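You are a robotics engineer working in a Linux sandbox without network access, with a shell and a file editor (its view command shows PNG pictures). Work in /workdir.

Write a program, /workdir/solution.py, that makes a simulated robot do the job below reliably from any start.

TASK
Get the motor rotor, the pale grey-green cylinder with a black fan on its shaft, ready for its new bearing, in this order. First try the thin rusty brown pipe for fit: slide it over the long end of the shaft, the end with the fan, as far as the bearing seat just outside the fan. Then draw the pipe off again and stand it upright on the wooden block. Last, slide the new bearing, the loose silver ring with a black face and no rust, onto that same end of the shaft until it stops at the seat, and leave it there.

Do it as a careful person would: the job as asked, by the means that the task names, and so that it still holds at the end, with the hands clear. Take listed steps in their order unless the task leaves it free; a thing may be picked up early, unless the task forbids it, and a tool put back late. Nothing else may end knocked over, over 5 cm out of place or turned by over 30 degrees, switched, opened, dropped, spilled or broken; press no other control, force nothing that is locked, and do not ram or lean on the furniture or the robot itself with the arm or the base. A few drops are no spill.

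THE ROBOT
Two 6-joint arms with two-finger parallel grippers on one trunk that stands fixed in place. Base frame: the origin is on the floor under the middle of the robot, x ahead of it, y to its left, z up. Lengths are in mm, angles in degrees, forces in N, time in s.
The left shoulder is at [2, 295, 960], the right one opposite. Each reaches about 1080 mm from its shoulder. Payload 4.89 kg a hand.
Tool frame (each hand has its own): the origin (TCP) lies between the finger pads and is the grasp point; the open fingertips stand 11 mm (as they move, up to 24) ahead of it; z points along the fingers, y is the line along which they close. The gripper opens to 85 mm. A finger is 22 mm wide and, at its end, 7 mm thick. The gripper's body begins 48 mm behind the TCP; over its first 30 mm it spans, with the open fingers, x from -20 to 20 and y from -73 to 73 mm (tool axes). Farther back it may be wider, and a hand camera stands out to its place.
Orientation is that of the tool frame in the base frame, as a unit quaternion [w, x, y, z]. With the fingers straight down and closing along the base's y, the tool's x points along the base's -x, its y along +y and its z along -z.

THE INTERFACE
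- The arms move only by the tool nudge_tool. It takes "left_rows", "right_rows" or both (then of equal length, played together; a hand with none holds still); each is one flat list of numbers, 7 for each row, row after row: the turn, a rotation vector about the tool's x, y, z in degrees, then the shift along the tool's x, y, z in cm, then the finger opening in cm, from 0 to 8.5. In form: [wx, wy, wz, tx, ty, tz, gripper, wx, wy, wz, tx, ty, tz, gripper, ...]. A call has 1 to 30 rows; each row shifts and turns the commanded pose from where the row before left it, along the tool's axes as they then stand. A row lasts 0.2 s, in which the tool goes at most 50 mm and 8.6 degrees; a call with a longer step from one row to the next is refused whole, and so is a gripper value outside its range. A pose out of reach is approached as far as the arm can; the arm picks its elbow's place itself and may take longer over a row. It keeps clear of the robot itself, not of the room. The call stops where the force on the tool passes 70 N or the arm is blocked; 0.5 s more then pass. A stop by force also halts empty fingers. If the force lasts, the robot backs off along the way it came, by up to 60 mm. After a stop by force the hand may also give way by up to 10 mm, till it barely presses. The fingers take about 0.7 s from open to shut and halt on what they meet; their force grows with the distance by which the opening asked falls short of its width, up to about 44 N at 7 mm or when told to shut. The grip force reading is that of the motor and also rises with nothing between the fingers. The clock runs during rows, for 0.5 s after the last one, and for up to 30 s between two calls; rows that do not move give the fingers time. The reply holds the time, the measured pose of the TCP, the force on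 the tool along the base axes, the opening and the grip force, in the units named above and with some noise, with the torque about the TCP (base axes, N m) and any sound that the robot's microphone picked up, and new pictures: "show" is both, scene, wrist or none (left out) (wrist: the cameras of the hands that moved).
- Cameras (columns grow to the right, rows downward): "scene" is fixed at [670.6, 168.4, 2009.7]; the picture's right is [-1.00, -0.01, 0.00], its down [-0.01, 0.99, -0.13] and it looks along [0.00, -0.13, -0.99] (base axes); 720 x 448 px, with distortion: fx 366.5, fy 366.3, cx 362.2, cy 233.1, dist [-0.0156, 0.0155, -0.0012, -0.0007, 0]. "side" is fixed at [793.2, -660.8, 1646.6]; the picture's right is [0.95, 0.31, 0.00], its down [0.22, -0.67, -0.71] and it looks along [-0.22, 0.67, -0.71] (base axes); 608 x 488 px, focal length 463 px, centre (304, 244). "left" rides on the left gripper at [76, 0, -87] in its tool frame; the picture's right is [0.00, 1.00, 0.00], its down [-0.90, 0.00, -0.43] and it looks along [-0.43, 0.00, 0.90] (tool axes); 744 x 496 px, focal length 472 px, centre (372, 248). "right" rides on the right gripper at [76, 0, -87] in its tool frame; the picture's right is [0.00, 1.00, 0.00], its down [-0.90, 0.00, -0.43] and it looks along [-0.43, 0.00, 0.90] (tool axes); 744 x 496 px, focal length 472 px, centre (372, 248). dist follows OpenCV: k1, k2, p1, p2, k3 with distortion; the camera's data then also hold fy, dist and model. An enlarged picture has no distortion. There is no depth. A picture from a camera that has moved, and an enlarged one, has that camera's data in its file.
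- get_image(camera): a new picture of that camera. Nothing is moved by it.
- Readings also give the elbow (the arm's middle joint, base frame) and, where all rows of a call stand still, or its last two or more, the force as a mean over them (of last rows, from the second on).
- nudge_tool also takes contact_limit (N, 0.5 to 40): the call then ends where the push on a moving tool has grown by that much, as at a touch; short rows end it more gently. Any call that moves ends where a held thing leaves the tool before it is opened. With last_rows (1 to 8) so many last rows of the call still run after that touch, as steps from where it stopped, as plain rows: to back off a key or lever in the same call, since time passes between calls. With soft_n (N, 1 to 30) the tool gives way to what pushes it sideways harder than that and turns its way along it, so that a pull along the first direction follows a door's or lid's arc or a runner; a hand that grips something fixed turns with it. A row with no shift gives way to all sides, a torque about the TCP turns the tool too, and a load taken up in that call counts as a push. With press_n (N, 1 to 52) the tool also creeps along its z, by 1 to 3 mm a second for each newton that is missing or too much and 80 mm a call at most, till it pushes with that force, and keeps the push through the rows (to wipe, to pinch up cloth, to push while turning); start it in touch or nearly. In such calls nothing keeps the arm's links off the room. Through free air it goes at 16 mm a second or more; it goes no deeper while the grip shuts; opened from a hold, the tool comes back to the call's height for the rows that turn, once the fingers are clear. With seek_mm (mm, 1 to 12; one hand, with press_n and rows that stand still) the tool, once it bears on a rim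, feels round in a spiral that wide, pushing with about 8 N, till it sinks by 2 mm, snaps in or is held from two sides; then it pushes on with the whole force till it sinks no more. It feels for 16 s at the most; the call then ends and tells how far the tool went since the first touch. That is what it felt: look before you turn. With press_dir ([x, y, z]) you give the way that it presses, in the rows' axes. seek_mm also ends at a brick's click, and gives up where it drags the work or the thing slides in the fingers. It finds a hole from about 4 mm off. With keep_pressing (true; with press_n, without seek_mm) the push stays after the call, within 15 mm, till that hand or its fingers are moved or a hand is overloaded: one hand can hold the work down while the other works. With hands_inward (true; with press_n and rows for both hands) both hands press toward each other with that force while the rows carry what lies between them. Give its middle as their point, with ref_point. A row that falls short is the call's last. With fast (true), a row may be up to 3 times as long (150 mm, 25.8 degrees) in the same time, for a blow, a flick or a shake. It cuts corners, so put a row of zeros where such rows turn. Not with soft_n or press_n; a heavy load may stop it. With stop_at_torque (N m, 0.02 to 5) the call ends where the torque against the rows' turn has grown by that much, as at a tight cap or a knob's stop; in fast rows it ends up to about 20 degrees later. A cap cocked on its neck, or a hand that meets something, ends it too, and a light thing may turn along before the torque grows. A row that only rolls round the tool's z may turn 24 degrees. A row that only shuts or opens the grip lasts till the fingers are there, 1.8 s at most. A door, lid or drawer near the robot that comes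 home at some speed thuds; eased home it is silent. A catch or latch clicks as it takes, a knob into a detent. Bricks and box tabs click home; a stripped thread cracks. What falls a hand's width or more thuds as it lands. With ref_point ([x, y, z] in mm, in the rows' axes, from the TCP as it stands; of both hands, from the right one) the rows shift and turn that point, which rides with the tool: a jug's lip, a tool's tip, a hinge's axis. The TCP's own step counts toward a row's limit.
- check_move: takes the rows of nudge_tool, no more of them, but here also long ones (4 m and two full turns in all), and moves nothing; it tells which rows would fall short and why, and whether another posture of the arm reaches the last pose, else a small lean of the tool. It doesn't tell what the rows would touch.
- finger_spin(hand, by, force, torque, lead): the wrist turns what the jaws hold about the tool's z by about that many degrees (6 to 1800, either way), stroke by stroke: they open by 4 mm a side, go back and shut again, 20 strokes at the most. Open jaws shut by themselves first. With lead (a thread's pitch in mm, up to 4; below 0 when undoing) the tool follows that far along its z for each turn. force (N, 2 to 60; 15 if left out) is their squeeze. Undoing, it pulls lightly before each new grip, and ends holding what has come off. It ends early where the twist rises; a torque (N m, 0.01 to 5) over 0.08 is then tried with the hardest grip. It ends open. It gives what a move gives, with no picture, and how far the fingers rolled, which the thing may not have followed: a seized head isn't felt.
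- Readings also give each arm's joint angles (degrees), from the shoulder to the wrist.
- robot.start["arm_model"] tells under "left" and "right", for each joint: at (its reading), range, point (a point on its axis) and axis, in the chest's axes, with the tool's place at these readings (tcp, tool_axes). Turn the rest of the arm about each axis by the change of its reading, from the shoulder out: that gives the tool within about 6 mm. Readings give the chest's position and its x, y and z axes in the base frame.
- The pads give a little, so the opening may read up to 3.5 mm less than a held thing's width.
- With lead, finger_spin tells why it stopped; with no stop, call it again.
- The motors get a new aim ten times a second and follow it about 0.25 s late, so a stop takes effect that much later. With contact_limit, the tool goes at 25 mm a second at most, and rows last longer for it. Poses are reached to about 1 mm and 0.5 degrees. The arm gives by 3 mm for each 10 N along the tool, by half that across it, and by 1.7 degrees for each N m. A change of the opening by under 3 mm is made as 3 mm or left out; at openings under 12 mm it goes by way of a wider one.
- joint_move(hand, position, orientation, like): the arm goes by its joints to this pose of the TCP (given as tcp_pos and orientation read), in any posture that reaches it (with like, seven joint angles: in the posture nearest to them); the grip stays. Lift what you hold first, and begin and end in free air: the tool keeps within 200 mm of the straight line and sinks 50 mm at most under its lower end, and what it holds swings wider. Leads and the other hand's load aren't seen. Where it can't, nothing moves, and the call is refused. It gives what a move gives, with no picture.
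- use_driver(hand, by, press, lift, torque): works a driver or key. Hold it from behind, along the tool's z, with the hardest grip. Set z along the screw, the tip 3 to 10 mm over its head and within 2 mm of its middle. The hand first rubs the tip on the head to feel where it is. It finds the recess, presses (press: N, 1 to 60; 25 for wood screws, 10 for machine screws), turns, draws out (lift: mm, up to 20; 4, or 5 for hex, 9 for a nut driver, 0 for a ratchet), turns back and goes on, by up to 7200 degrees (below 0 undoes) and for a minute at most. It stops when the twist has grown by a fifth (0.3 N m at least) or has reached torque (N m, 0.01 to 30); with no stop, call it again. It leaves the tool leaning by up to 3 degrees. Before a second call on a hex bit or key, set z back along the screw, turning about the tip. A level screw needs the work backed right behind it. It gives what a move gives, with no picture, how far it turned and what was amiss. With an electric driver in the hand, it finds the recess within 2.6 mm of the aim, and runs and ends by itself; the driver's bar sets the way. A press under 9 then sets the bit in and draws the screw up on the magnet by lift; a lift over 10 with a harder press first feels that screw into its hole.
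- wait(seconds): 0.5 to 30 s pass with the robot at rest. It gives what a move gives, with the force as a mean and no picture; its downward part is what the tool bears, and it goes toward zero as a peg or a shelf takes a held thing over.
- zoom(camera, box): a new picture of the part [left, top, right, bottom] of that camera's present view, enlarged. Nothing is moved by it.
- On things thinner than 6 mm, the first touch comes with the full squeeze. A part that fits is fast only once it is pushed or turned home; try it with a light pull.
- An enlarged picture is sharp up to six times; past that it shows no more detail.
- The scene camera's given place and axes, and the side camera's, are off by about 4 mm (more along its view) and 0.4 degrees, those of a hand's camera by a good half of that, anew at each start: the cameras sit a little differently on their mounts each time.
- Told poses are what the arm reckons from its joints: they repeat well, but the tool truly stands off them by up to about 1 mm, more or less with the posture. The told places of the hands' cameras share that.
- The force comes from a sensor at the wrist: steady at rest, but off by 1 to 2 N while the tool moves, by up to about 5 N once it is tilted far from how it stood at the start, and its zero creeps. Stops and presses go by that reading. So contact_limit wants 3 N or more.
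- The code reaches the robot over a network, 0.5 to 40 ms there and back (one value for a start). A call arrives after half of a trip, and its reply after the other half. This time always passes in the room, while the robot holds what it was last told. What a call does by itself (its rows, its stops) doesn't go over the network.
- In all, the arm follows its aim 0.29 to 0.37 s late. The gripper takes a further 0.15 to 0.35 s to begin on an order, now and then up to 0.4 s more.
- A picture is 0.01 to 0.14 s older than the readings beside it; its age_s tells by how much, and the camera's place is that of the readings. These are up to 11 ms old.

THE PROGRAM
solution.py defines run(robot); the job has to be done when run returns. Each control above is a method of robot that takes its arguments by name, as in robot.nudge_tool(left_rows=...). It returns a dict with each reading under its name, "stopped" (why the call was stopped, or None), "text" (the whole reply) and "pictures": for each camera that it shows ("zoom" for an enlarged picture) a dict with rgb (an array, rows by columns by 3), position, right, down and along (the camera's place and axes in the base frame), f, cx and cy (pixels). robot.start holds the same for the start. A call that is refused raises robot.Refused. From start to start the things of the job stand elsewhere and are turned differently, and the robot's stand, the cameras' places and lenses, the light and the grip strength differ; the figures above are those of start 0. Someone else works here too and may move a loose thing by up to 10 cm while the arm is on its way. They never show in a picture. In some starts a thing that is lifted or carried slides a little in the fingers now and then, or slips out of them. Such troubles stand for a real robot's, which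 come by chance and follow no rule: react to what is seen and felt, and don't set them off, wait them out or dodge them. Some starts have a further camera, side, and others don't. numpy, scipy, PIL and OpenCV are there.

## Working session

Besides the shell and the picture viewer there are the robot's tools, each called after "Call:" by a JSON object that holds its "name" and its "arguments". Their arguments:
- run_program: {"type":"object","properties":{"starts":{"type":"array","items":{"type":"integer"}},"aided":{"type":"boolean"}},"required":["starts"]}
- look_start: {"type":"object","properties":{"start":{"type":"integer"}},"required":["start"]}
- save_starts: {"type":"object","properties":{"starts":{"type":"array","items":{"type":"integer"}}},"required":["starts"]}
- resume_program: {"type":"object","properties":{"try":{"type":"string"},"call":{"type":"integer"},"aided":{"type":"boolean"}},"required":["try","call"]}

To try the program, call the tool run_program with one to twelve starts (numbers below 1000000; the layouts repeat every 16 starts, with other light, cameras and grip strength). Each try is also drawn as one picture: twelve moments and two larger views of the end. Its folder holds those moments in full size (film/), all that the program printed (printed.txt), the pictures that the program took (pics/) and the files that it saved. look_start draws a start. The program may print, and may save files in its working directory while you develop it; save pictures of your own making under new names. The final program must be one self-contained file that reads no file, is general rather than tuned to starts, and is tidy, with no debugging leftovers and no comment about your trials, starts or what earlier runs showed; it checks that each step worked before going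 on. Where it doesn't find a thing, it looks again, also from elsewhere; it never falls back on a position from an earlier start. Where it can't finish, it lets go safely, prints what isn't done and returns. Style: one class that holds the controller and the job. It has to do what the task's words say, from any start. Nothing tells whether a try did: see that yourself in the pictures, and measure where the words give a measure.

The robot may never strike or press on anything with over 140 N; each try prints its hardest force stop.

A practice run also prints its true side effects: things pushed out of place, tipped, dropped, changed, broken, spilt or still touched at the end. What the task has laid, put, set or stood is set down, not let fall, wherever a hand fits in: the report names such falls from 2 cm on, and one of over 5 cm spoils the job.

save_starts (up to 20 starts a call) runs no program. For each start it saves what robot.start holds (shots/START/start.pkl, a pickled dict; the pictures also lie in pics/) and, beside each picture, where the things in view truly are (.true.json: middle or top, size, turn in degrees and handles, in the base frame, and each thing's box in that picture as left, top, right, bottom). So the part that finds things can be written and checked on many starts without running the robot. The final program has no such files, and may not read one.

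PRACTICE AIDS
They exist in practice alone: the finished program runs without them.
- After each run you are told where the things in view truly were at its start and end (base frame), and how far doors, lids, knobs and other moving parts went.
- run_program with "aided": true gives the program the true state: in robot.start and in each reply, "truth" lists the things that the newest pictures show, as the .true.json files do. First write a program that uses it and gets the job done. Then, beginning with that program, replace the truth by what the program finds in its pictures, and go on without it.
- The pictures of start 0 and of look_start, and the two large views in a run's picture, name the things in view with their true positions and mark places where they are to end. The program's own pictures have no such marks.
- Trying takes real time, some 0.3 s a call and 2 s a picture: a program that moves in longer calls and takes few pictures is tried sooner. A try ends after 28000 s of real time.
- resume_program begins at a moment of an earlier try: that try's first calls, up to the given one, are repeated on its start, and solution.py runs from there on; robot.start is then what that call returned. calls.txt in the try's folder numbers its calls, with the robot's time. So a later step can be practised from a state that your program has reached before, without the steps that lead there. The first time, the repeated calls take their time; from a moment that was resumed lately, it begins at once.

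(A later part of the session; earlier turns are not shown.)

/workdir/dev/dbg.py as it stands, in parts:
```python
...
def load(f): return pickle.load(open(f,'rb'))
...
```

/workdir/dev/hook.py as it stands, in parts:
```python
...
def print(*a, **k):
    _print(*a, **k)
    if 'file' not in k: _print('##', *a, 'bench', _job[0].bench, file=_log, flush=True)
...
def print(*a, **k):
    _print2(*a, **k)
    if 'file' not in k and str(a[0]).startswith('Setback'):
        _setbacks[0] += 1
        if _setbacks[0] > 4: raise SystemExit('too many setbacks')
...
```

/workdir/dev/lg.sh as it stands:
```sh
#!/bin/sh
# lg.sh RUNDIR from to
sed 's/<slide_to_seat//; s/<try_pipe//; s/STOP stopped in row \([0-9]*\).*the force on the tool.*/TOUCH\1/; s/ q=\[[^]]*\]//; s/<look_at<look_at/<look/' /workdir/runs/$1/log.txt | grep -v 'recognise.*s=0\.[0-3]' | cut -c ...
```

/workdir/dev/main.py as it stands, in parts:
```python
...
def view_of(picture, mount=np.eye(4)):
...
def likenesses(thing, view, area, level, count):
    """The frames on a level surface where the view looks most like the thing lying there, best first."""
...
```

```bash
cd /workdir; dev/lg.sh 011_start2 1 400
```

```text
  fit001 fingers __init__ s=0.95 at [ 511.   225.9 1193. ] z [-0.001, -0.002, -1.0] moved [ 1.72 -1.02 -1.02  0.   -0.  ]
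  fit002 fingers __init__ s=0.95 at [ 359.6 -149.1 1286.7] z [-0.001, 0.001, -1.0] moved [-1.37  1.56 -0.24 -0.   -0.  ]
   4.8 l travel<park<use n=16 at [420.2, 480.0, 1240.6] F=[0.2, -0.2, -0.4] w=85.2 
   8.5 r travel<measure_bench<survey n=15 at [539.5, -320.2, 1240.0] F=[0.0, 0.7, -0.1] w=85.2 
  12.7 r travel<measure_bench<survey n=12 at [539.5, -139.8, 1239.9] F=[0.0, 0.2, 0.2] w=85.2 
  20.9 r travel<park<survey n=21 at [419.7, -480.3, 1239.6] F=[0.5, 1.0, 0.0] w=85.2 
  like block [[686.0, -290.0]]
  25.9 r travel<look n=19 at [673.6, -297.2, 1107.7] F=[-0.1, -0.1, 0.6] w=85.2 
  like block [[690.0, -302.0]]
  fit003 block recognise<find<survey s=0.89 at [ 689.2 -300.7  897.7] z [0.0, -0.0, 1.0] moved [ 1.29  0.86  0.99  0.02 -0.02]
  fit004 block recognise<find<survey s=0.40 at [ 694.4 -305.8  896.9] z [0.0, 0.0, 1.0] moved [-4.49  3.61  0.19  0.   -0.  ]
  fit005 block recognise<find<survey s=0.84 at [ 689.  -300.7  898.2] z [0.0, -0.0, 1.0] moved [-0.06  0.21  0.47  0.   -0.  ]
  like rotor [[790.0, -178.0]]
  32.2 r travel<look n=10 at [698.8, -166.8, 1124.3] F=[0.6, -0.4, -0.5] w=85.2 
  like rotor [[771.0, -173.0], [719.0, -141.0]]
  fit009 rotor recognise<find<survey s=0.71 at [ 790.4 -186.4  920.8] z [0.008, -0.987, 0.163] moved [10.7  -1.59 10.02 -0.1   8.32]
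  fit010 rotor recognise<find<survey s=0.71 at [ 790.5 -186.4  920.8] z [0.008, -0.987, 0.163] moved [-0.84 -1.72 10.5  -0.01  2.41]
  fit016 rotor recognise<find<survey s=0.68 at [ 790.5 -186.3  920.5] z [0.008, -0.987, 0.162] moved [ 0.13 -0.25 -0.21  0.04 -0.  ]
  fit017 rotor recognise<find<survey s=0.69 at [ 790.5 -186.3  920.5] z [0.007, -0.987, 0.163] moved [ 0.08 -0.2  -0.19  0.04 -0.01]
## Done: finding the rotor and the block. bench 858.75
  like pipe [[640.0, -58.0]]
  44.9 r travel<look n=14 at [625.4, -33.4, 1102.8] F=[0.3, -0.3, 0.2] w=85.2 
  like pipe [[642.0, -66.0], [757.0, -76.0]]
  fit018 pipe recognise<find<pick s=0.53 at [ 650.7 -134.8  870.4] z [-0.114, 0.993, 0.012] moved [-2.43 -0.33 -1.9   0.01  1.56]
  fit019 pipe recognise<find<pick s=0.83 at [639.5  -0.3 870.7] z [0.098, -0.995, 0.012] moved [ 2.97 -0.04  1.95 -0.    0.64]
  fit020 pipe recognise<find<pick s=0.52 at [ 762.9 -141.3  870.6] z [-0.119, 0.993, 0.011] moved [ 0.1  -0.22  1.85  0.04  1.83]
  fit021 pipe recognise<find<pick s=0.50 at [748.3  -6.7 869.9] z [0.103, -0.995, 0.012] moved [-2.92 -0.86 -2.18 -0.01  0.91]
  fit022 pipe recognise<find<pick s=0.82 at [639.4  -0.3 871.1] z [0.098, -0.995, 0.012] moved [-0.08  0.38  0.02 -0.02 -0.04]
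  55.6 r travel<pick<take n=26 at [649.2, -104.2, 940.9] F=[1.1, 0.8, 1.0] w=60.1 
  fit023 pipe pick<take s=0.75 at [639.5  -1.5 871.8] z [0.097, -0.995, 0.013] moved [-0.01  0.66  1.22 -0.06 -0.01]
  58.2 r move<pick<take n=1 at [649.0, -99.0, 936.0] F=[1.9, 0.7, 0.8] w=60.1 
  61.2 r feel<pick<take n=12 at [646.8, -76.0, 896.3] F=[1.1, 0.5, 0.6] w=60.1 
  64.4 r feel<just_off_bench<pick n=18 at [646.9, -76.2, 881.9] F=[0.8, 1.0, 1.3] w=60.1 TOUCH13
  65.5 r move<pick<take n=1 at [646.7, -76.1, 887.7] F=[1.1, 1.1, 0.2] w=60.5 
  67.2 r set_fingers<pick<take n=1 at [646.3, -76.3, 887.8] F=[1.0, 1.6, 0.5] w=24.1 
  68.4 r move<get_clear<pick n=3 at [646.3, -76.3, 933.0] F=[1.5, 0.7, -2.1] w=24.1 
  fit024 pipe measure_hold<pick<take s=0.69 at [639.1  -1.1 917.6] z [0.101, -0.995, -0.014] moved [-0.1   2.52 -0.21  1.47  0.24]
  74.0 r travel<sight_shaft n=13 at [657.2, -260.6, 1033.8] F=[0.9, 0.8, -2.2] w=24.1 
  78.7 r travel<sight_shaft n=14 at [858.4, -250.6, 1087.0] F=[0.4, 0.7, -2.1] w=24.1 
  fit025 rotor sight_shaft s=0.72 at [ 789.2 -187.1  921. ] z [0.006, -0.986, 0.165] moved [-1.22  0.69  0.85 -0.16 -0.05]
  84.9 r travel<sight_shaft n=11 at [775.7, -321.1, 999.0] F=[1.0, 0.8, -1.8] w=24.1 
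  86.2 r move<sight_shaft n=3 at [788.8, -329.5, 949.5] F=[0.4, 0.4, -2.0] w=24.1 
  87.7 r feel<sight_shaft n=4 at [788.1, -316.2, 946.9] F=[0.5, -0.1, -2.0] w=24.1 mouth [ -0.5  -11.78  56.26] 
  fit026 pipe measure_hold<sight_shaft s=0.82 at [ 791.  -243.7  922.2] z [0.023, -0.995, 0.102] moved [-0.05  3.45 -0.2   3.7   0.01]
  fit027 rotor sight_shaft s=0.76 at [ 789.7 -187.   921.4] z [0.006, -0.986, 0.165] moved [ 0.59  0.19  0.05 -0.01  0.01]
  91.2 r move<pass_step n=1 at [785.7, -316.4, 960.5] F=[1.0, 0.4, -2.5] w=24.1 mouth [ 0.05 -0.07 59.5 ] 
  92.5 r feel<centre<pass_step n=3 at [786.1, -309.7, 959.5] F=[0.2, 0.2, -2.1] w=24.1 mouth [ 0.51 -0.06 52.73] 
  93.4 r feel<centre<pass_step n=1 at [785.9, -309.6, 959.7] F=[0.6, 0.2, -2.2] w=24.1 mouth [ 0.37  0.2  52.67] 
  94.3 r feel<centre<pass_step n=1 at [785.1, -309.8, 959.2] F=[0.9, 0.0, -2.2] w=24.1 mouth [-0.54 -0.11 52.78] 
  95.2 r feel<centre<pass_step n=1 at [786.1, -309.5, 959.2] F=[0.7, 0.2, -2.1] w=24.1 mouth [ 0.44 -0.32 52.49] 
  96.0 r feel<centre<pass_step n=1 at [785.3, -310.0, 959.9] F=[0.5, 0.3, -2.3] w=24.1 mouth [-0.18  0.48 53.09] 
  96.9 r feel<centre<pass_step n=1 at [785.2, -308.9, 959.2] F=[0.5, 0.1, -2.4] w=24.1 mouth [-0.4   0.01 51.89] 
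  98.8 r feel<slide<pass_step n=6 at [785.5, -293.9, 956.6] F=[0.5, -0.2, -1.8] w=24.1 mouth [-0.05 -0.17 36.67] 
 102.1 r feel<slide<pass_step n=13 at [786.2, -280.2, 953.8] F=[0.5, 0.2, -2.3] w=24.1 mouth [ 0.59 -0.85 22.7 ] 
 104.2 r feel<slide n=7 at [785.6, -263.0, 950.9] F=[0.5, 0.1, -2.6] w=24.1 mouth [ 0.1  -0.74  5.25] 
 107.5 r feel<slide n=13 at [785.8, -247.8, 948.9] F=[0.4, -0.1, -2.3] w=24.1 mouth [  0.52  -0.3  -10.07] 
 108.4 r feel<slide n=1 at [785.9, -247.9, 948.6] F=[0.1, 0.4, -2.2] w=24.1 mouth [  0.54  -0.62 -10.02] 
 109.2 r feel<slide n=1 at [785.9, -247.9, 948.6] F=[0.2, 0.4, -2.0] w=24.1 mouth [  0.54  -0.62 -10.02] 
 110.1 r feel<slide n=1 at [785.9, -247.9, 948.6] F=[0.0, 0.1, -2.1] w=24.1 mouth [  0.54  -0.62 -10.02] 
 111.0 r feel<slide n=1 at [785.9, -247.9, 948.6] F=[0.5, 0.2, -2.1] w=24.1 mouth [  0.54  -0.62 -10.02] 
 111.9 r feel<slide n=1 at [785.9, -247.9, 948.6] F=[0.0, 0.4, -2.0] w=24.1 mouth [  0.54  -0.62 -10.02] 
 112.8 r feel<slide n=1 at [785.9, -247.9, 948.6] F=[0.3, 0.1, -2.5] w=24.1 mouth [  0.54  -0.62 -10.02] 
 113.7 r feel<slide n=1 at [785.9, -247.9, 948.6] F=[0.0, 0.6, -2.0] w=24.1 mouth [  0.54  -0.62 -10.02] 
## Setback: the pipe met no stop on the shaft. bench 858.75
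 114.9 r move<get_clear n=3 at [785.3, -246.2, 992.2] F=[-0.1, 5.7, -13.1] w=24.1 mouth [10.23 41.23 -4.45] 
 118.0 r travel<sight_shaft n=9 at [685.9, -254.9, 1068.5] F=[0.9, 1.2, -2.7] w=24.1 
  fit028 rotor sight_shaft s=0.07 at [ 792.2 -187.7  921.4] z [-0.001, -0.986, 0.165] moved [ 2.48 -0.09  0.7   0.01 -0.4 ]
 123.6 r travel<look n=11 at [655.2, -151.3, 1111.8] F=[0.0, 0.0, -2.5] w=24.1 
  like rotor [[737.0, -175.0], [757.0, -95.0]]
  fit029 rotor recognise<find s=0.76 at [ 726.4 -173.9  920.4] z [-0.292, -0.943, 0.162] moved [10.61 -0.63  1.93 -0.    8.68]
  fit030 rotor recognise<find s=0.76 at [ 726.4 -173.9  920.5] z [-0.292, -0.942, 0.163] moved [-0.11 -0.68  2.5   0.02  2.75]
  fit031 rotor recognise<find s=0.76 at [ 726.4 -173.9  920.4] z [-0.292, -0.943, 0.163] moved [-10.82  -0.63   1.91   0.03  -3.16]
  fit032 rotor recognise<find s=0.76 at [ 726.4 -173.8  920.4] z [-0.292, -0.943, 0.161] moved [-21.4   -0.43   0.2    0.01  -9.06]
  fit040 rotor recognise<find s=0.76 at [ 726.3 -173.9  920.5] z [-0.292, -0.943, 0.161] moved [-0.06  0.08  0.06  0.01 -0.  ]
  fit041 rotor recognise<find s=0.78 at [ 726.3 -173.9  920.6] z [-0.292, -0.943, 0.162] moved [-0.06  0.1   0.07  0.02 -0.  ]
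  fit042 rotor recognise<find s=0.78 at [ 726.3 -173.9  920.6] z [-0.292, -0.943, 0.162] moved [-0.07  0.13  0.09  0.02 -0.01]
  fit043 rotor recognise<find s=0.78 at [ 726.3 -173.9  920.5] z [-0.292, -0.943, 0.161] moved [-0.07  0.12  0.09  0.01 -0.01]
 137.7 r travel<sight_shaft n=14 at [604.1, -205.8, 1065.5] F=[0.7, 1.2, -1.8] w=24.1 
 142.1 r travel<sight_shaft n=13 at [805.7, -269.0, 1066.7] F=[-0.2, 0.8, -2.2] w=24.1 
  fit044 rotor sight_shaft s=0.76 at [ 725.9 -173.9  921.9] z [-0.292, -0.942, 0.167] moved [-0.41  1.33  0.34 -0.28 -0.01]
 148.5 r travel<sight_shaft n=11 at [685.9, -300.2, 1003.9] F=[0.9, 0.8, -1.7] w=24.1 
 149.9 r move<sight_shaft n=3 at [684.1, -309.4, 952.1] F=[1.1, 0.8, -1.0] w=24.1 
 151.4 r feel<sight_shaft n=4 at [688.1, -295.9, 949.4] F=[0.1, -0.2, -1.8] w=24.1 mouth [  0.65 -12.04  55.94] 
  fit045 pipe measure_hold<sight_shaft s=0.52 at [ 709.6 -228.6  913.9] z [-0.291, -0.933, 0.214] moved [-0.13 -5.44 -1.13 -2.8   0.15]
  fit046 pipe measure_hold<sight_shaft s=0.89 at [ 710.1 -229.5  905.6] z [-0.292, -0.92, 0.263] moved [  0.53 -13.7   -1.84  -5.68  -0.08]
  fit047 rotor sight_shaft s=0.71 at [ 726.3 -174.   922. ] z [-0.292, -0.942, 0.167] moved [ 0.44  0.02 -0.    0.01  0.  ]
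 155.4 r move<pass_step n=1 at [686.0, -301.3, 969.0] F=[0.7, 0.6, -2.1] w=24.1 mouth [-0.38  0.15 60.38] 
 156.7 r feel<centre<pass_step n=3 at [688.2, -294.1, 967.1] F=[1.2, 0.1, -2.1] w=24.1 mouth [-0.45 -0.49 52.64] 
 157.6 r feel<centre<pass_step n=1 at [689.4, -293.7, 967.4] F=[0.5, 0.4, -2.2] w=24.1 mouth [ 0.58 -0.08 51.97] 
 158.5 r feel<centre<pass_step n=1 at [688.4, -294.1, 968.0] F=[0.6, 0.7, -1.7] w=24.1 mouth [-0.25  0.41 52.74] 
 159.4 r feel<centre<pass_step n=1 at [688.5, -294.0, 967.3] F=[0.7, 0.7, -2.3] w=24.1 mouth [-0.19 -0.26 52.5 ] 
 160.3 r feel<centre<pass_step n=1 at [688.8, -294.8, 967.6] F=[0.3, 0.4, -1.9] w=24.1 mouth [ 0.34 -0.09 53.21] 
 161.2 r feel<centre<pass_step n=1 at [688.6, -293.7, 968.1] F=[1.0, 1.3, -2.4] w=24.1 mouth [-0.17  0.58 52.32] 
 163.2 r feel<slide<pass_step n=7 at [693.3, -279.0, 965.2] F=[0.7, 0.3, -2.4] w=24.1 mouth [-0.04  0.29 36.62] 
 164.1 r feel<centre<pass_step n=1 at [693.3, -279.1, 965.2] F=[0.2, 0.2, -1.8] w=24.1 mouth [-0.01  0.28 36.71] 
 165.0 r feel<centre<pass_step n=1 at [692.7, -280.2, 964.5] F=[0.6, 0.4, -2.2] w=24.1 mouth [-0.26 -0.62 37.81] 
 165.9 r feel<centre<pass_step n=1 at [693.4, -278.8, 964.9] F=[1.0, 0.2, -1.9] w=24.1 mouth [-0.    0.03 36.35] 
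 169.0 r feel<slide<pass_step n=12 at [697.0, -265.9, 962.5] F=[0.8, 0.2, -2.0] w=24.1 mouth [-0.39 -0.1  22.75] 
 171.0 r feel<slide n=7 at [702.0, -250.4, 959.7] F=[0.6, 0.0, -2.0] w=24.1 mouth [-0.2  -0.14  6.23] 
 174.5 r feel<slide n=14 at [707.2, -234.4, 957.5] F=[0.8, -0.3, -2.5] w=24.1 mouth [  0.04   0.49 -10.73] 
 175.4 r feel<slide n=1 at [706.7, -235.7, 957.4] F=[0.7, 0.5, -1.6] w=24.1 mouth [ 0.    0.29 -9.41] 
 176.3 r feel<slide n=1 at [707.0, -235.5, 957.6] F=[1.3, -0.1, -2.4] w=24.1 mouth [ 0.31  0.44 -9.63] 
 177.2 r feel<slide n=1 at [707.0, -234.5, 957.2] F=[0.9, 0.6, -1.1] w=24.1 mouth [ -0.06   0.3  -10.66] 
 178.1 r feel<slide n=1 at [707.4, -235.3, 957.3] F=[1.4, 0.6, -1.9] w=24.1 mouth [ 0.63  0.19 -9.98] 
 178.9 r feel<slide n=1 at [707.4, -235.3, 957.3] F=[1.4, 1.1, -2.6] w=24.1 mouth [ 0.63  0.19 -9.98] 
 179.8 r feel<slide n=1 at [707.4, -235.3, 957.3] F=[1.3, 0.7, -1.9] w=24.1 mouth [ 0.63  0.19 -9.98] 
 180.7 r feel<slide n=1 at [707.4, -235.3, 957.3] F=[1.1, 0.7, -2.5] w=24.1 mouth [ 0.63  0.19 -9.98] 
## Setback: the pipe met no stop on the shaft. bench 858.75
 185.2 r feel<slide<get_clear n=19 at [685.3, -305.3, 969.9] F=[0.8, 1.6, -2.3] w=24.1 mouth [ 0.1   0.34 64.51] 
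 188.3 r travel<sight_shaft n=10 at [602.9, -210.1, 1073.4] F=[1.1, 0.7, -2.2] w=24.1 
 192.7 r travel<sight_shaft n=13 at [803.8, -271.5, 1074.4] F=[0.2, 1.0, -1.9] w=24.1 
  fit048 rotor sight_shaft s=0.69 at [ 732.9 -176.3  921.5] z [-0.273, -0.948, 0.165] moved [ 7.02 -0.57  0.16  0.13  1.12]
 198.8 r travel<sight_shaft n=11 at [693.4, -307.3, 1009.7] F=[1.1, 0.9, -1.8] w=24.1 
 200.0 r move<sight_shaft n=3 at [692.8, -315.2, 957.5] F=[0.8, 0.7, -1.6] w=24.1 
 201.5 r feel<sight_shaft n=4 at [695.4, -302.2, 955.7] F=[0.7, 0.5, -1.9] w=24.1 mouth [ -0.38 -11.52  55.98] 
  fit049 pipe measure_hold<sight_shaft s=0.77 at [ 717.6 -231.3  918.4] z [-0.285, -0.944, 0.168] moved [ 0.84 -0.73 -0.08 -0.33 -0.71]
  fit050 rotor sight_shaft s=0.77 at [ 733.5 -176.5  921.6] z [-0.273, -0.948, 0.165] moved [ 0.64  0.07  0.03 -0.01 -0.  ]
 205.1 r move<pass_step n=1 at [696.2, -304.9, 967.9] F=[0.7, 1.6, -2.5] w=24.1 mouth [-0.62 -0.45 60.13] 
 206.3 r feel<centre<pass_step n=3 at [698.2, -297.7, 967.1] F=[0.6, 0.4, -2.2] w=24.1 mouth [-0.67 -0.23 52.69] 
 207.2 r feel<centre<pass_step n=1 at [699.4, -297.5, 967.6] F=[0.9, 0.5, -1.7] w=24.1 mouth [ 0.42  0.56 52.19] 
 208.1 r feel<centre<pass_step n=1 at [699.6, -298.5, 967.1] F=[1.1, 0.6, -1.3] w=24.1 mouth [ 0.88 -0.08 53.  ] 
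 209.0 r feel<centre<pass_step n=1 at [698.7, -297.6, 967.4] F=[1.2, 0.7, -2.0] w=24.1 mouth [-0.21  0.1  52.51] 
 209.9 r feel<centre<pass_step n=1 at [698.7, -297.7, 967.4] F=[1.2, 0.8, -1.9] w=24.1 mouth [-0.2   0.31 52.54] 
 210.8 r feel<centre<pass_step n=1 at [698.7, -297.7, 967.4] F=[1.4, 0.6, -1.8] w=24.1 mouth [-0.2   0.31 52.54] 
 212.8 r feel<slide<pass_step n=7 at [702.9, -283.3, 965.0] F=[0.6, 0.6, -2.2] w=24.1 mouth [-0.14  0.19 37.42] 
 213.7 r feel<centre<pass_step n=1 at [703.0, -283.3, 964.5] F=[0.6, 0.9, -2.0] w=24.1 mouth [-0.06 -0.08 37.24] 
 217.0 r feel<slide<pass_step n=13 at [707.2, -268.7, 961.4] F=[0.6, 0.0, -2.2] w=24.1 mouth [-0.07 -0.63 21.74] 
 219.1 r feel<slide n=7 at [710.8, -253.6, 958.3] F=[1.0, 0.2, -2.0] w=24.1 mouth [-0.78 -1.35  6.01] 
 221.3 r feel<slide n=14 at [712.8, -247.4, 958.0] F=[0.7, 0.6, -2.3] w=24.1 mouth [-0.57 -0.57 -0.47] TOUCH9
 223.6 r feel<slide n=8 at [715.2, -238.8, 956.2] F=[0.7, 0.2, -2.2] w=24.1 mouth [-0.73 -0.78 -9.6 ] 
 224.5 r feel<slide n=1 at [715.2, -238.9, 956.4] F=[0.5, 0.3, -2.1] w=24.1 mouth [-0.62 -0.69 -9.44] 
 225.4 r feel<slide n=1 at [715.2, -237.9, 955.9] F=[1.2, -0.9, -1.5] w=24.1 mouth [ -0.65  -0.91 -10.51] 
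 226.2 r feel<slide n=1 at [715.3, -238.5, 955.9] F=[0.6, 0.0, -2.2] w=24.1 mouth [-0.64 -1.12 -9.93] 
 227.1 r feel<slide n=1 at [715.4, -238.6, 956.0] F=[0.9, 0.7, -2.2] w=24.1 mouth [-0.53 -0.81 -9.91] 
 228.0 r feel<slide n=1 at [715.3, -238.6, 956.0] F=[0.4, 0.4, -2.2] w=24.1 mouth [-0.63 -0.82 -9.89] 
 228.9 r feel<slide n=1 at [715.4, -238.6, 956.0] F=[0.3, 0.3, -2.1] w=24.1 mouth [-0.53 -0.81 -9.91] 
## Setback: the pipe met no stop on the shaft. bench 858.75
 233.4 r feel<slide<get_clear n=19 at [693.5, -308.8, 968.2] F=[1.0, 0.9, -1.8] w=24.1 mouth [-2.13 -0.89 64.61] 
 236.5 r travel<sight_shaft n=10 at [612.9, -214.3, 1073.7] F=[1.0, 0.6, -2.6] w=24.1 
 240.9 r travel<sight_shaft n=13 at [813.1, -272.5, 1075.1] F=[0.1, 1.1, -2.4] w=24.1 
  fit051 rotor sight_shaft s=0.69 at [ 732.8 -176.4  921.6] z [-0.273, -0.948, 0.165] moved [-0.75  0.01  0.06 -0.02  0.01]
 247.3 r travel<sight_shaft n=11 at [694.8, -308.9, 1009.7] F=[1.3, 0.9, -1.9] w=24.1 
 248.6 r move<sight_shaft n=3 at [692.6, -315.4, 958.2] F=[0.7, 1.0, -1.5] w=24.1 
 250.0 r feel<sight_shaft n=4 at [695.5, -302.1, 955.6] F=[1.1, 0.2, -2.4] w=24.1 mouth [ -0.41 -11.86  55.47] 
  fit052 pipe measure_hold<sight_shaft s=0.88 at [ 716.5 -231.1  916.4] z [-0.271, -0.945, 0.183] moved [-0.1  -2.78 -0.04 -1.3   0.19]
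  fit053 rotor sight_shaft s=0.78 at [ 733.4 -176.6  921.6] z [-0.273, -0.948, 0.165] moved [ 0.6   0.04  0.02  0.01 -0.01]
 253.8 r move<pass_step n=1 at [695.3, -305.1, 969.3] F=[0.9, 1.1, -2.7] w=24.1 mouth [-0.3  -0.7  60.25] 
 255.1 r feel<centre<pass_step n=3 at [698.1, -297.4, 969.5] F=[0.4, -0.1, -2.4] w=24.1 mouth [ 0.17  0.83 52.23] 
 256.0 r feel<centre<pass_step n=1 at [697.1, -298.0, 968.7] F=[0.6, 0.7, -2.3] w=24.1 mouth [-0.63 -0.1  52.94] 
 256.9 r feel<centre<pass_step n=1 at [698.3, -297.6, 968.9] F=[0.8, 0.3, -2.1] w=24.1 mouth [ 0.41  0.21 52.26] 
 257.7 r feel<centre<pass_step n=1 at [698.0, -298.5, 968.6] F=[0.7, 0.8, -2.2] w=24.1 mouth [ 0.47 -0.22 53.14] 
 258.6 r feel<centre<pass_step n=1 at [697.5, -297.4, 968.1] F=[0.8, 0.3, -1.9] w=24.1 mouth [-0.42 -0.58 52.16] 
 259.5 r feel<centre<pass_step n=1 at [697.9, -298.6, 968.8] F=[0.7, 0.6, -2.4] w=24.1 mouth [ 0.3  -0.06 53.3 ] 
 261.6 r feel<slide<pass_step n=7 at [702.1, -282.6, 966.9] F=[1.1, 0.8, -2.5] w=24.1 mouth [-0.09  0.79 36.68] 
 262.5 r feel<centre<pass_step n=1 at [702.4, -282.5, 966.0] F=[0.7, 0.4, -2.1] w=24.1 mouth [ 0.17 -0.07 36.35] 
 265.5 r feel<slide<pass_step n=12 at [705.6, -269.7, 963.9] F=[0.5, 0.6, -2.0] w=24.1 mouth [-0.3   0.04 23.  ] 
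 267.6 r feel<slide n=7 at [710.3, -252.9, 961.1] F=[0.5, -0.1, -1.7] w=24.1 mouth [-0.43  0.16  5.33] 
 269.8 r feel<slide n=13 at [711.7, -247.8, 960.2] F=[-0.1, -1.2, -2.2] w=24.1 mouth [-0.5   0.15 -0.03] TOUCH8
 271.0 r feel<slide n=9 at [711.8, -247.8, 960.4] F=[0.2, -1.1, -1.1] w=24.1 mouth [-0.4   0.35 -0.02] TOUCH3
## Done: trying the pipe on the shaft. bench 858.75
 275.1 r feel<slide<get_clear n=17 at [694.4, -309.9, 970.2] F=[0.9, 0.7, -2.3] w=24.1 mouth [ 0.06 -0.63 65.2 ] 
 278.3 r travel<look n=12 at [554.1, -322.8, 1077.8] F=[0.2, 0.4, -2.8] w=24.1 
  like block [[685.0, -305.0]]
  fit054 block recognise<find<stand_pipe s=0.89 at [ 688.6 -301.2  896.5] z [0.001, -0.0, 1.0] moved [ 3.67 -3.45 -0.21  0.04 -0.03]
  fit055 block recognise<find<stand_pipe s=0.62 at [ 682.5 -306.5  897.9] z [-0.0, -0.0, 1.0] moved [ 2.4   1.85  1.15 -0.    0.01]
  fit056 block recognise<find<stand_pipe s=0.89 at [ 688.5 -301.2  896.6] z [0.001, -0.001, 1.0] moved [-0.46  0.45 -1.63  0.04 -0.02]
  fit057 block recognise<find<stand_pipe s=0.86 at [ 688.2 -301.4  897. ] z [0.001, -0.0, 1.0] moved [-0.2   0.32  0.43  0.   -0.  ]
  fit058 block recognise<find<stand_pipe s=0.86 at [ 688.2 -301.4  897. ] z [0.001, -0.001, 1.0] moved [-0.2   0.32  0.41 -0.    0.  ]
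 291.4 r travel<set_down<stand_pipe n=38 at [687.9, -329.1, 1022.0] F=[1.6, 1.6, -0.8] w=24.1 
  fit059 pipe measure_hold<set_down<stand_pipe s=0.81 at [ 682.1 -306.5  940.2] z [-0.002, -0.0, 1.0] moved [-0.69  1.87 -1.78  0.    0.03]
 294.1 r move<set_down<stand_pipe n=2 at [686.9, -327.6, 992.3] F=[2.2, 1.4, -0.4] w=24.1 
 297.0 r feel<set_down<stand_pipe n=16 at [686.7, -327.1, 979.2] F=[1.7, 1.4, 1.7] w=24.1 TOUCH12
 298.8 r set_fingers<let_go<set_down n=1 at [686.7, -327.1, 979.2] F=[1.6, 1.5, 1.4] w=30.4 
 300.0 r set_fingers<let_go<set_down n=1 at [686.7, -327.1, 979.2] F=[1.4, 1.2, 1.4] w=60.5 
 303.5 r feel<get_clear<let_go n=14 at [701.5, -384.4, 1016.3] F=[1.7, 1.7, 1.0] w=60.5 
  fit060 pipe stand_pipe s=0.83 at [ 681.4 -304.5  897.2] z [-0.003, -0.001, 1.0] moved [-0.31  0.16 -0.27  0.07 -0.02]
## Done: standing the pipe on the block. bench 858.75
 310.1 r travel<look n=21 at [734.3, -122.7, 1143.1] F=[0.0, 0.3, -0.5] w=85.2 
  like rotor [[741.0, -174.0], [693.0, -138.0]]
  fit061 rotor recognise<find<fit_bearing s=0.74 at [ 734.5 -176.   920.5] z [-0.273, -0.949, 0.158] moved [15.7  -0.61  2.14  0.16  9.81]
  fit062 rotor recognise<find<fit_bearing s=0.72 at [ 734.5 -176.   920.5] z [-0.273, -0.949, 0.159] moved [ 4.93 -0.78  3.23  0.21  3.87]
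  fit063 rotor recognise<find<fit_bearing s=0.73 at [ 734.5 -176.   920.4] z [-0.273, -0.949, 0.159] moved [-5.87 -0.84  3.17  0.22 -2.05]
  fit064 rotor recognise<find<fit_bearing s=0.73 at [ 734.6 -176.   920.3] z [-0.273, -0.949, 0.158] moved [-16.59  -0.75   1.96   0.2   -7.95]
  fit071 rotor recognise<find<fit_bearing s=0.72 at [ 734.4 -176.1  920.7] z [-0.274, -0.948, 0.161] moved [ 0.9  -0.84 -0.92  0.23 -0.04]
  fit072 rotor recognise<find<fit_bearing s=0.73 at [ 734.5 -176.   920.6] z [-0.273, -0.949, 0.157] moved [-0.02  0.08  0.04  0.07  0.  ]
  fit073 rotor recognise<find<fit_bearing s=0.72 at [ 734.4 -176.   920.7] z [-0.274, -0.949, 0.158] moved [-0.05  0.16  0.03  0.07 -0.  ]
  fit074 rotor recognise<find<fit_bearing s=0.73 at [ 734.4 -176.   920.7] z [-0.274, -0.949, 0.158] moved [-0.07  0.21  0.05  0.07 -0.01]
  fit075 rotor recognise<find<fit_bearing s=0.73 at [ 734.5 -176.   920.5] z [-0.273, -0.949, 0.157] moved [-0.07  0.21  0.06  0.07 -0.02]
  fit076 rotor recognise<find<fit_bearing s=0.69 at [ 734.4 -176.   920.8] z [-0.274, -0.948, 0.16] moved [-0.05  0.15 -0.03  0.06 -0.01]
  like bearing [[750.0, 500.0]]
 323.9 r travel<park<use n=27 at [422.9, -480.5, 1241.5] F=[0.3, 0.5, -0.3] w=85.2 
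 328.6 l travel<look n=20 at [735.3, 500.0, 1096.6] F=[-0.4, 0.4, 0.7] w=85.2 
  like bearing [[755.0, 488.0]]
  fit077 bearing recognise<find<pick s=0.95 at [755.4 487.4 856.1] z [0.001, 0.0, 1.0] moved [ 0.38 -0.06 -2.67 -0.    0.04]
  fit078 bearing recognise<find<pick s=0.71 at [755.1 487.5 856. ] z [0.001, 0.0, 1.0] moved [-0.28  0.05 -0.12 -0.   -0.  ]
 336.2 l travel<pick<take n=20 at [755.3, 530.0, 930.0] F=[-0.7, 2.5, 2.2] w=60.5 
  fit079 bearing pick<take s=0.93 at [754.  487.1 856. ] z [0.0, 0.002, 1.0] moved [-1.13 -0.37  0.06 -0.11 -0.04]
 338.6 l move<pick<take n=1 at [754.0, 520.4, 923.6] F=[-1.0, 2.7, 2.1] w=60.5 
 341.6 l feel<pick<take n=12 at [754.0, 492.2, 888.5] F=[-1.0, 2.1, 1.9] w=60.5 
 343.9 l feel<just_off_bench<pick n=18 at [754.0, 492.5, 881.5] F=[-0.8, 2.0, 2.7] w=60.5 TOUCH8
 344.7 l move<pick<take n=1 at [753.7, 492.8, 885.9] F=[-0.7, 2.6, 1.9] w=60.5 
 346.9 l set_fingers<pick<take n=1 at [753.7, 492.7, 886.2] F=[-1.4, 2.5, 1.7] w=40.0 
 348.2 l move<get_clear<pick n=3 at [753.8, 492.8, 931.0] F=[-0.7, 2.4, 1.6] w=29.2 STOP stopped in row 3 (left hand): the held thing left the tool; 
## Setback: the bearing has left the fingers. bench 858.75
 351.9 l feel<get_clear n=15 at [753.4, 536.2, 986.0] F=[-1.0, 2.3, 1.7] w=0.0 
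 358.3 l travel<park<use n=28 at [420.7, 480.0, 1240.5] F=[0.0, 0.5, 0.3] w=0.0 
 363.6 r travel<look n=23 at [669.6, -167.4, 1124.1] F=[-0.3, 0.3, -0.2] w=85.2 
  like rotor [[746.0, -166.0], [750.0, -94.0]]
  fit080 rotor recognise<find<fit_bearing s=0.79 at [ 734.4 -175.6  920.4] z [-0.272, -0.948, 0.164] moved [14.58 -2.31 11.67 -0.2   9.84]
  fit081 rotor recognise<find<fit_bearing s=0.80 at [ 734.4 -175.6  920.4] z [-0.272, -0.948, 0.165] moved [ 2.81 -2.44 12.57 -0.11  3.92]
  fit082 rotor recognise<find<fit_bearing s=0.79 at [ 734.4 -175.6  920.3] z [-0.272, -0.948, 0.165] moved [-8.97 -2.43 12.22 -0.1  -1.98]
  fit083 rotor recognise<find<fit_bearing s=0.78 at [ 734.5 -175.6  920.2] z [-0.271, -0.948, 0.164] moved [-20.61  -2.28  10.63  -0.13  -7.87]
  fit090 rotor recognise<find<fit_bearing s=0.77 at [ 734.5 -175.5  920.2] z [-0.271, -0.949, 0.161] moved [-0.09 -0.33 -0.54 -0.25  0.15]
  fit091 rotor recognise<find<fit_bearing s=0.75 at [ 734.2 -175.6  920.6] z [-0.273, -0.948, 0.165] moved [-0.12  0.21  0.11 -0.01 -0.02]
  fit092 rotor recognise<find<fit_bearing s=0.75 at [ 734.2 -175.6  920.7] z [-0.273, -0.948, 0.165] moved [-0.15  0.25  0.13 -0.01 -0.03]
  fit093 rotor recognise<find<fit_bearing s=0.75 at [ 734.2 -175.6  920.7] z [-0.273, -0.948, 0.165] moved [-0.18  0.3   0.17 -0.01 -0.04]
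  fit094 rotor recognise<find<fit_bearing s=0.76 at [ 734.2 -175.6  920.6] z [-0.272, -0.948, 0.164] moved [-0.2   0.34  0.2  -0.   -0.05]
  fit095 rotor recognise<find<fit_bearing s=0.73 at [ 734.3 -175.6  920.5] z [-0.271, -0.949, 0.161] moved [-0.18  0.3   0.16  0.03  0.  ]
 379.5 r travel<park<use n=23 at [420.2, -480.4, 1239.8] F=[0.0, 0.5, -0.4] w=85.2 
 384.8 l travel<look n=19 at [740.2, 487.1, 1142.3] F=[-0.2, 0.7, 0.1] w=85.2 
  like bearing [[755.0, 487.0]]
  fit096 bearing recognise<find<pick s=0.93 at [755.3 487.7 856.5] z [0.001, 0.0, 1.0] moved [ 0.26  0.46 -2.24 -0.    0.04]
  fit098 bearing recognise<find<pick s=0.71 at [755.  487.7 856.4] z [0.001, 0.0, 1.0] moved [-0.34  0.04 -0.08  0.    0.  ]
 393.7 l travel<pick<take n=21 at [755.0, 531.6, 930.2] F=[-1.0, 2.4, 1.9] w=60.5 
  fit099 bearing pick<take s=0.92 at [754.2 487.6 856.2] z [0.0, 0.002, 1.0] moved [-0.75 -0.07 -0.23 -0.09 -0.04]
 396.2 l move<pick<take n=1 at [754.8, 520.5, 924.4] F=[-1.0, 2.8, 2.0] w=60.5 
 399.3 l feel<pick<take n=12 at [754.1, 493.1, 887.6] F=[-0.9, 2.5, 1.6] w=60.5 
 401.2 l feel<just_off_bench<pick n=17 at [754.2, 493.3, 881.5] F=[-1.3, 2.2, 2.9] w=60.5 TOUCH7
 402.1 l move<pick<take n=1 at [754.1, 493.4, 886.0] F=[-0.9, 2.4, 1.7] w=60.5 
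 404.3 l set_fingers<pick<take n=1 at [754.2, 493.5, 886.1] F=[-1.1, 2.7, 1.3] w=39.6 
 405.6 l move<get_clear<pick n=3 at [753.8, 492.9, 931.3] F=[-0.7, 2.4, 1.0] w=39.6 
  fit100 bearing measure_hold<pick<take s=0.58 at [753.9 488.1 902.1] z [0.002, 0.002, 1.0] moved [ 0.1   0.74 -2.76  0.14  0.  ]
 412.7 l travel<set_down<take n=19 at [753.2, 167.8, 932.0] F=[-0.7, 2.1, 0.6] w=39.6 
  fit101 bearing measure_hold<set_down<take s=0.62 at [751.9 163.  902.1] z [-0.0, -0.011, 1.0] moved [-0.01 -0.23 -0.76  0.59 -0.  ]
 415.4 l move<set_down<take n=2 at [753.1, 167.9, 903.0] F=[-0.9, 2.3, 0.7] w=39.6 
 419.0 l feel<set_down<take n=17 at [753.5, 167.7, 886.2] F=[-0.5, 2.3, 2.8] w=39.6 TOUCH15
 421.0 l set_fingers<let_go<set_down n=1 at [753.5, 167.7, 886.2] F=[-0.6, 2.4, 1.8] w=46.0 
 422.2 l set_fingers<let_go<set_down n=1 at [753.5, 167.7, 886.2] F=[-0.7, 2.5, 2.0] w=60.1 
 425.9 l feel<get_clear<let_go n=15 at [764.3, 210.7, 940.9] F=[-0.5, 1.9, 1.1] w=60.1 
 434.6 l travel<park<use n=35 at [419.7, 479.7, 1239.4] F=[-0.2, 1.0, 0.3] w=60.1 
 443.0 r travel<look n=35 at [706.6, 81.9, 1073.8] F=[0.3, 0.7, 0.1] w=85.2 
  like bearing [[751.0, 162.0]]
  fit102 bearing recognise<find<pick s=0.77 at [752.  163.8 856. ] z [0.002, 0.003, 1.0] moved [ 1.2   1.37 -2.79 -0.18  0.1 ]
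  fit103 bearing recognise<find<pick s=0.79 at [752.4 164.5 854.8] z [0.005, 0.004, 1.0] moved [-0.22  2.09 -1.51 -0.15 -0.  ]
  fit104 bearing recognise<find<pick s=0.56 at [751.9 163.8 855.6] z [0.002, 0.004, 1.0] moved [-0.12 -0.05 -0.34 -0.03  0.02]
  fit105 bearing recognise<find<pick s=0.58 at [752.3 164.4 854.5] z [0.005, 0.004, 1.0] moved [-0.09 -0.09 -0.32 -0.03  0.01]
 453.2 r travel<pick<take n=27 at [711.7, 175.1, 928.1] F=[-0.4, -0.4, -0.3] w=60.5 
  fit106 bearing pick<take s=0.90 at [752.6 161.1 855.7] z [0.004, 0.005, 1.0] moved [-3.13 -1.17  1.15 -0.08  0.  ]
 455.8 r move<pick<take n=1 at [720.9, 169.9, 923.5] F=[-0.7, 0.3, -0.5] w=60.5 
 458.9 r feel<pick<take n=12 at [747.5, 162.7, 888.9] F=[-0.2, 0.0, -0.2] w=60.5 
 461.0 r feel<just_off_bench<pick n=18 at [747.4, 162.8, 881.8] F=[-0.6, -0.4, 1.1] w=60.5 TOUCH8
 461.9 r move<pick<take n=1 at [746.9, 162.8, 885.8] F=[-0.3, -0.1, -0.8] w=60.5 
 464.1 r set_fingers<pick<take n=1 at [746.9, 162.9, 886.2] F=[-0.4, 0.2, -1.2] w=39.6 
 465.4 r move<get_clear<pick n=3 at [747.0, 162.7, 930.6] F=[-0.2, 0.1, -1.5] w=39.6 
  fit107 bearing measure_hold<pick<take s=0.60 at [751.7 160.3 901.3] z [0.008, 0.009, 1.0] moved [-0.84  0.32 -3.09  0.29 -0.05]
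## Setback: the shaft is out of reach. bench 858.75
```

```bash
cd /workdir/dev; cat > t8.py <<'E'
import sys, json, time, numpy as np, cv2
import main as M
from dbg import *
from types import SimpleNamespace
def truth(n,cam='scene'):
    return {t['name']+('' if 'centre' in t else '_top'):t for t in json.load(open(f'../shots/{n}/pics/000_{cam}.true.json'))['things']}
views={}
for n in range(56):
    st=load(f'../shots/{n}/start.pkl')
    for cam in ('scene','side'):
        if cam in st['pictures']: views[n,cam]=M.view_of(st['pictures'][cam])
def allt(n):
    t={}
    for cam in ('scene','side','left','right'):
        try: t.update(truth(n,cam))
        except FileNotFoundError: pass
    return t
def test(thing,key,cam='scene',verbose=True):
    ranks=[]
    for n in range(56):
        if (n,cam) not in views: continue
        t=truth(n,cam)
        if key not in t: ranks.append('-'); continue
        fr=M.likenesses(thing,views[n,cam],M.REACH,860,8)
        c=np.array(t[key].get('centre') or t[key].get('top'))[:2]
        d=[np.linalg.norm(f[:2,3]-c) for f in fr]
        r=[i for i,x in enumerate(d) if x<30]
        ranks.append(str(r[0]) if r else 'X')
    print(thing.name,cam,''.join(ranks),flush=True)
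if __name__=='__main__':
    for cam in ('scene','side'):
        test(M.PIPE,'steel drift pipe',cam); test(M.BEARING,'new bearing',cam); test(M.BLOCK,'hardwood block',cam); test(M.ROTOR,'front bearing seat_top',cam)
E
time OMP_NUM_THREADS=1 python3 t8.py; ls ../runs/011_start1/pics | head -30
```

```text
pipe scene 02000000000000000000000000200000000100000000000000000000
bearing scene 00000000000000000000000000000000000000000000000000000000
block scene -0-00-0X---00-0--00-000--0-0-00--000--0--000-----00---00
rotor scene 00000000000000000000000000000000000000000000000000000000
pipe side 02202221011240020110100020122210201010101101002110121201
bearing side 00000000000000000000000000000000000000000000000000000000
block side -X-00-X0---00-0--00-001--0-X-X1--020--0--000-----10---00
rotor side 0000000000000000000000010000X000000000000000000000000000
000_left.json
000_left.png
000_right.json
000_right.png
000_scene.json
000_scene.png
000_side.json
000_side.png
005_right.json
005_right.png
009_right.json
009_right.png
012_scene.json
012_scene.png
016_right.json
016_right.png
017_zoom.json
017_zoom.png
021_right.json
021_right.png
022_zoom.json
022_zoom.png
028_left.json
028_left.png
029_zoom.json
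029_zoom.png
032_scene.json
032_scene.png
036_left.json
036_left.png
real	5m49.845s
user	5m45.798s
sys	0m3.638s
```

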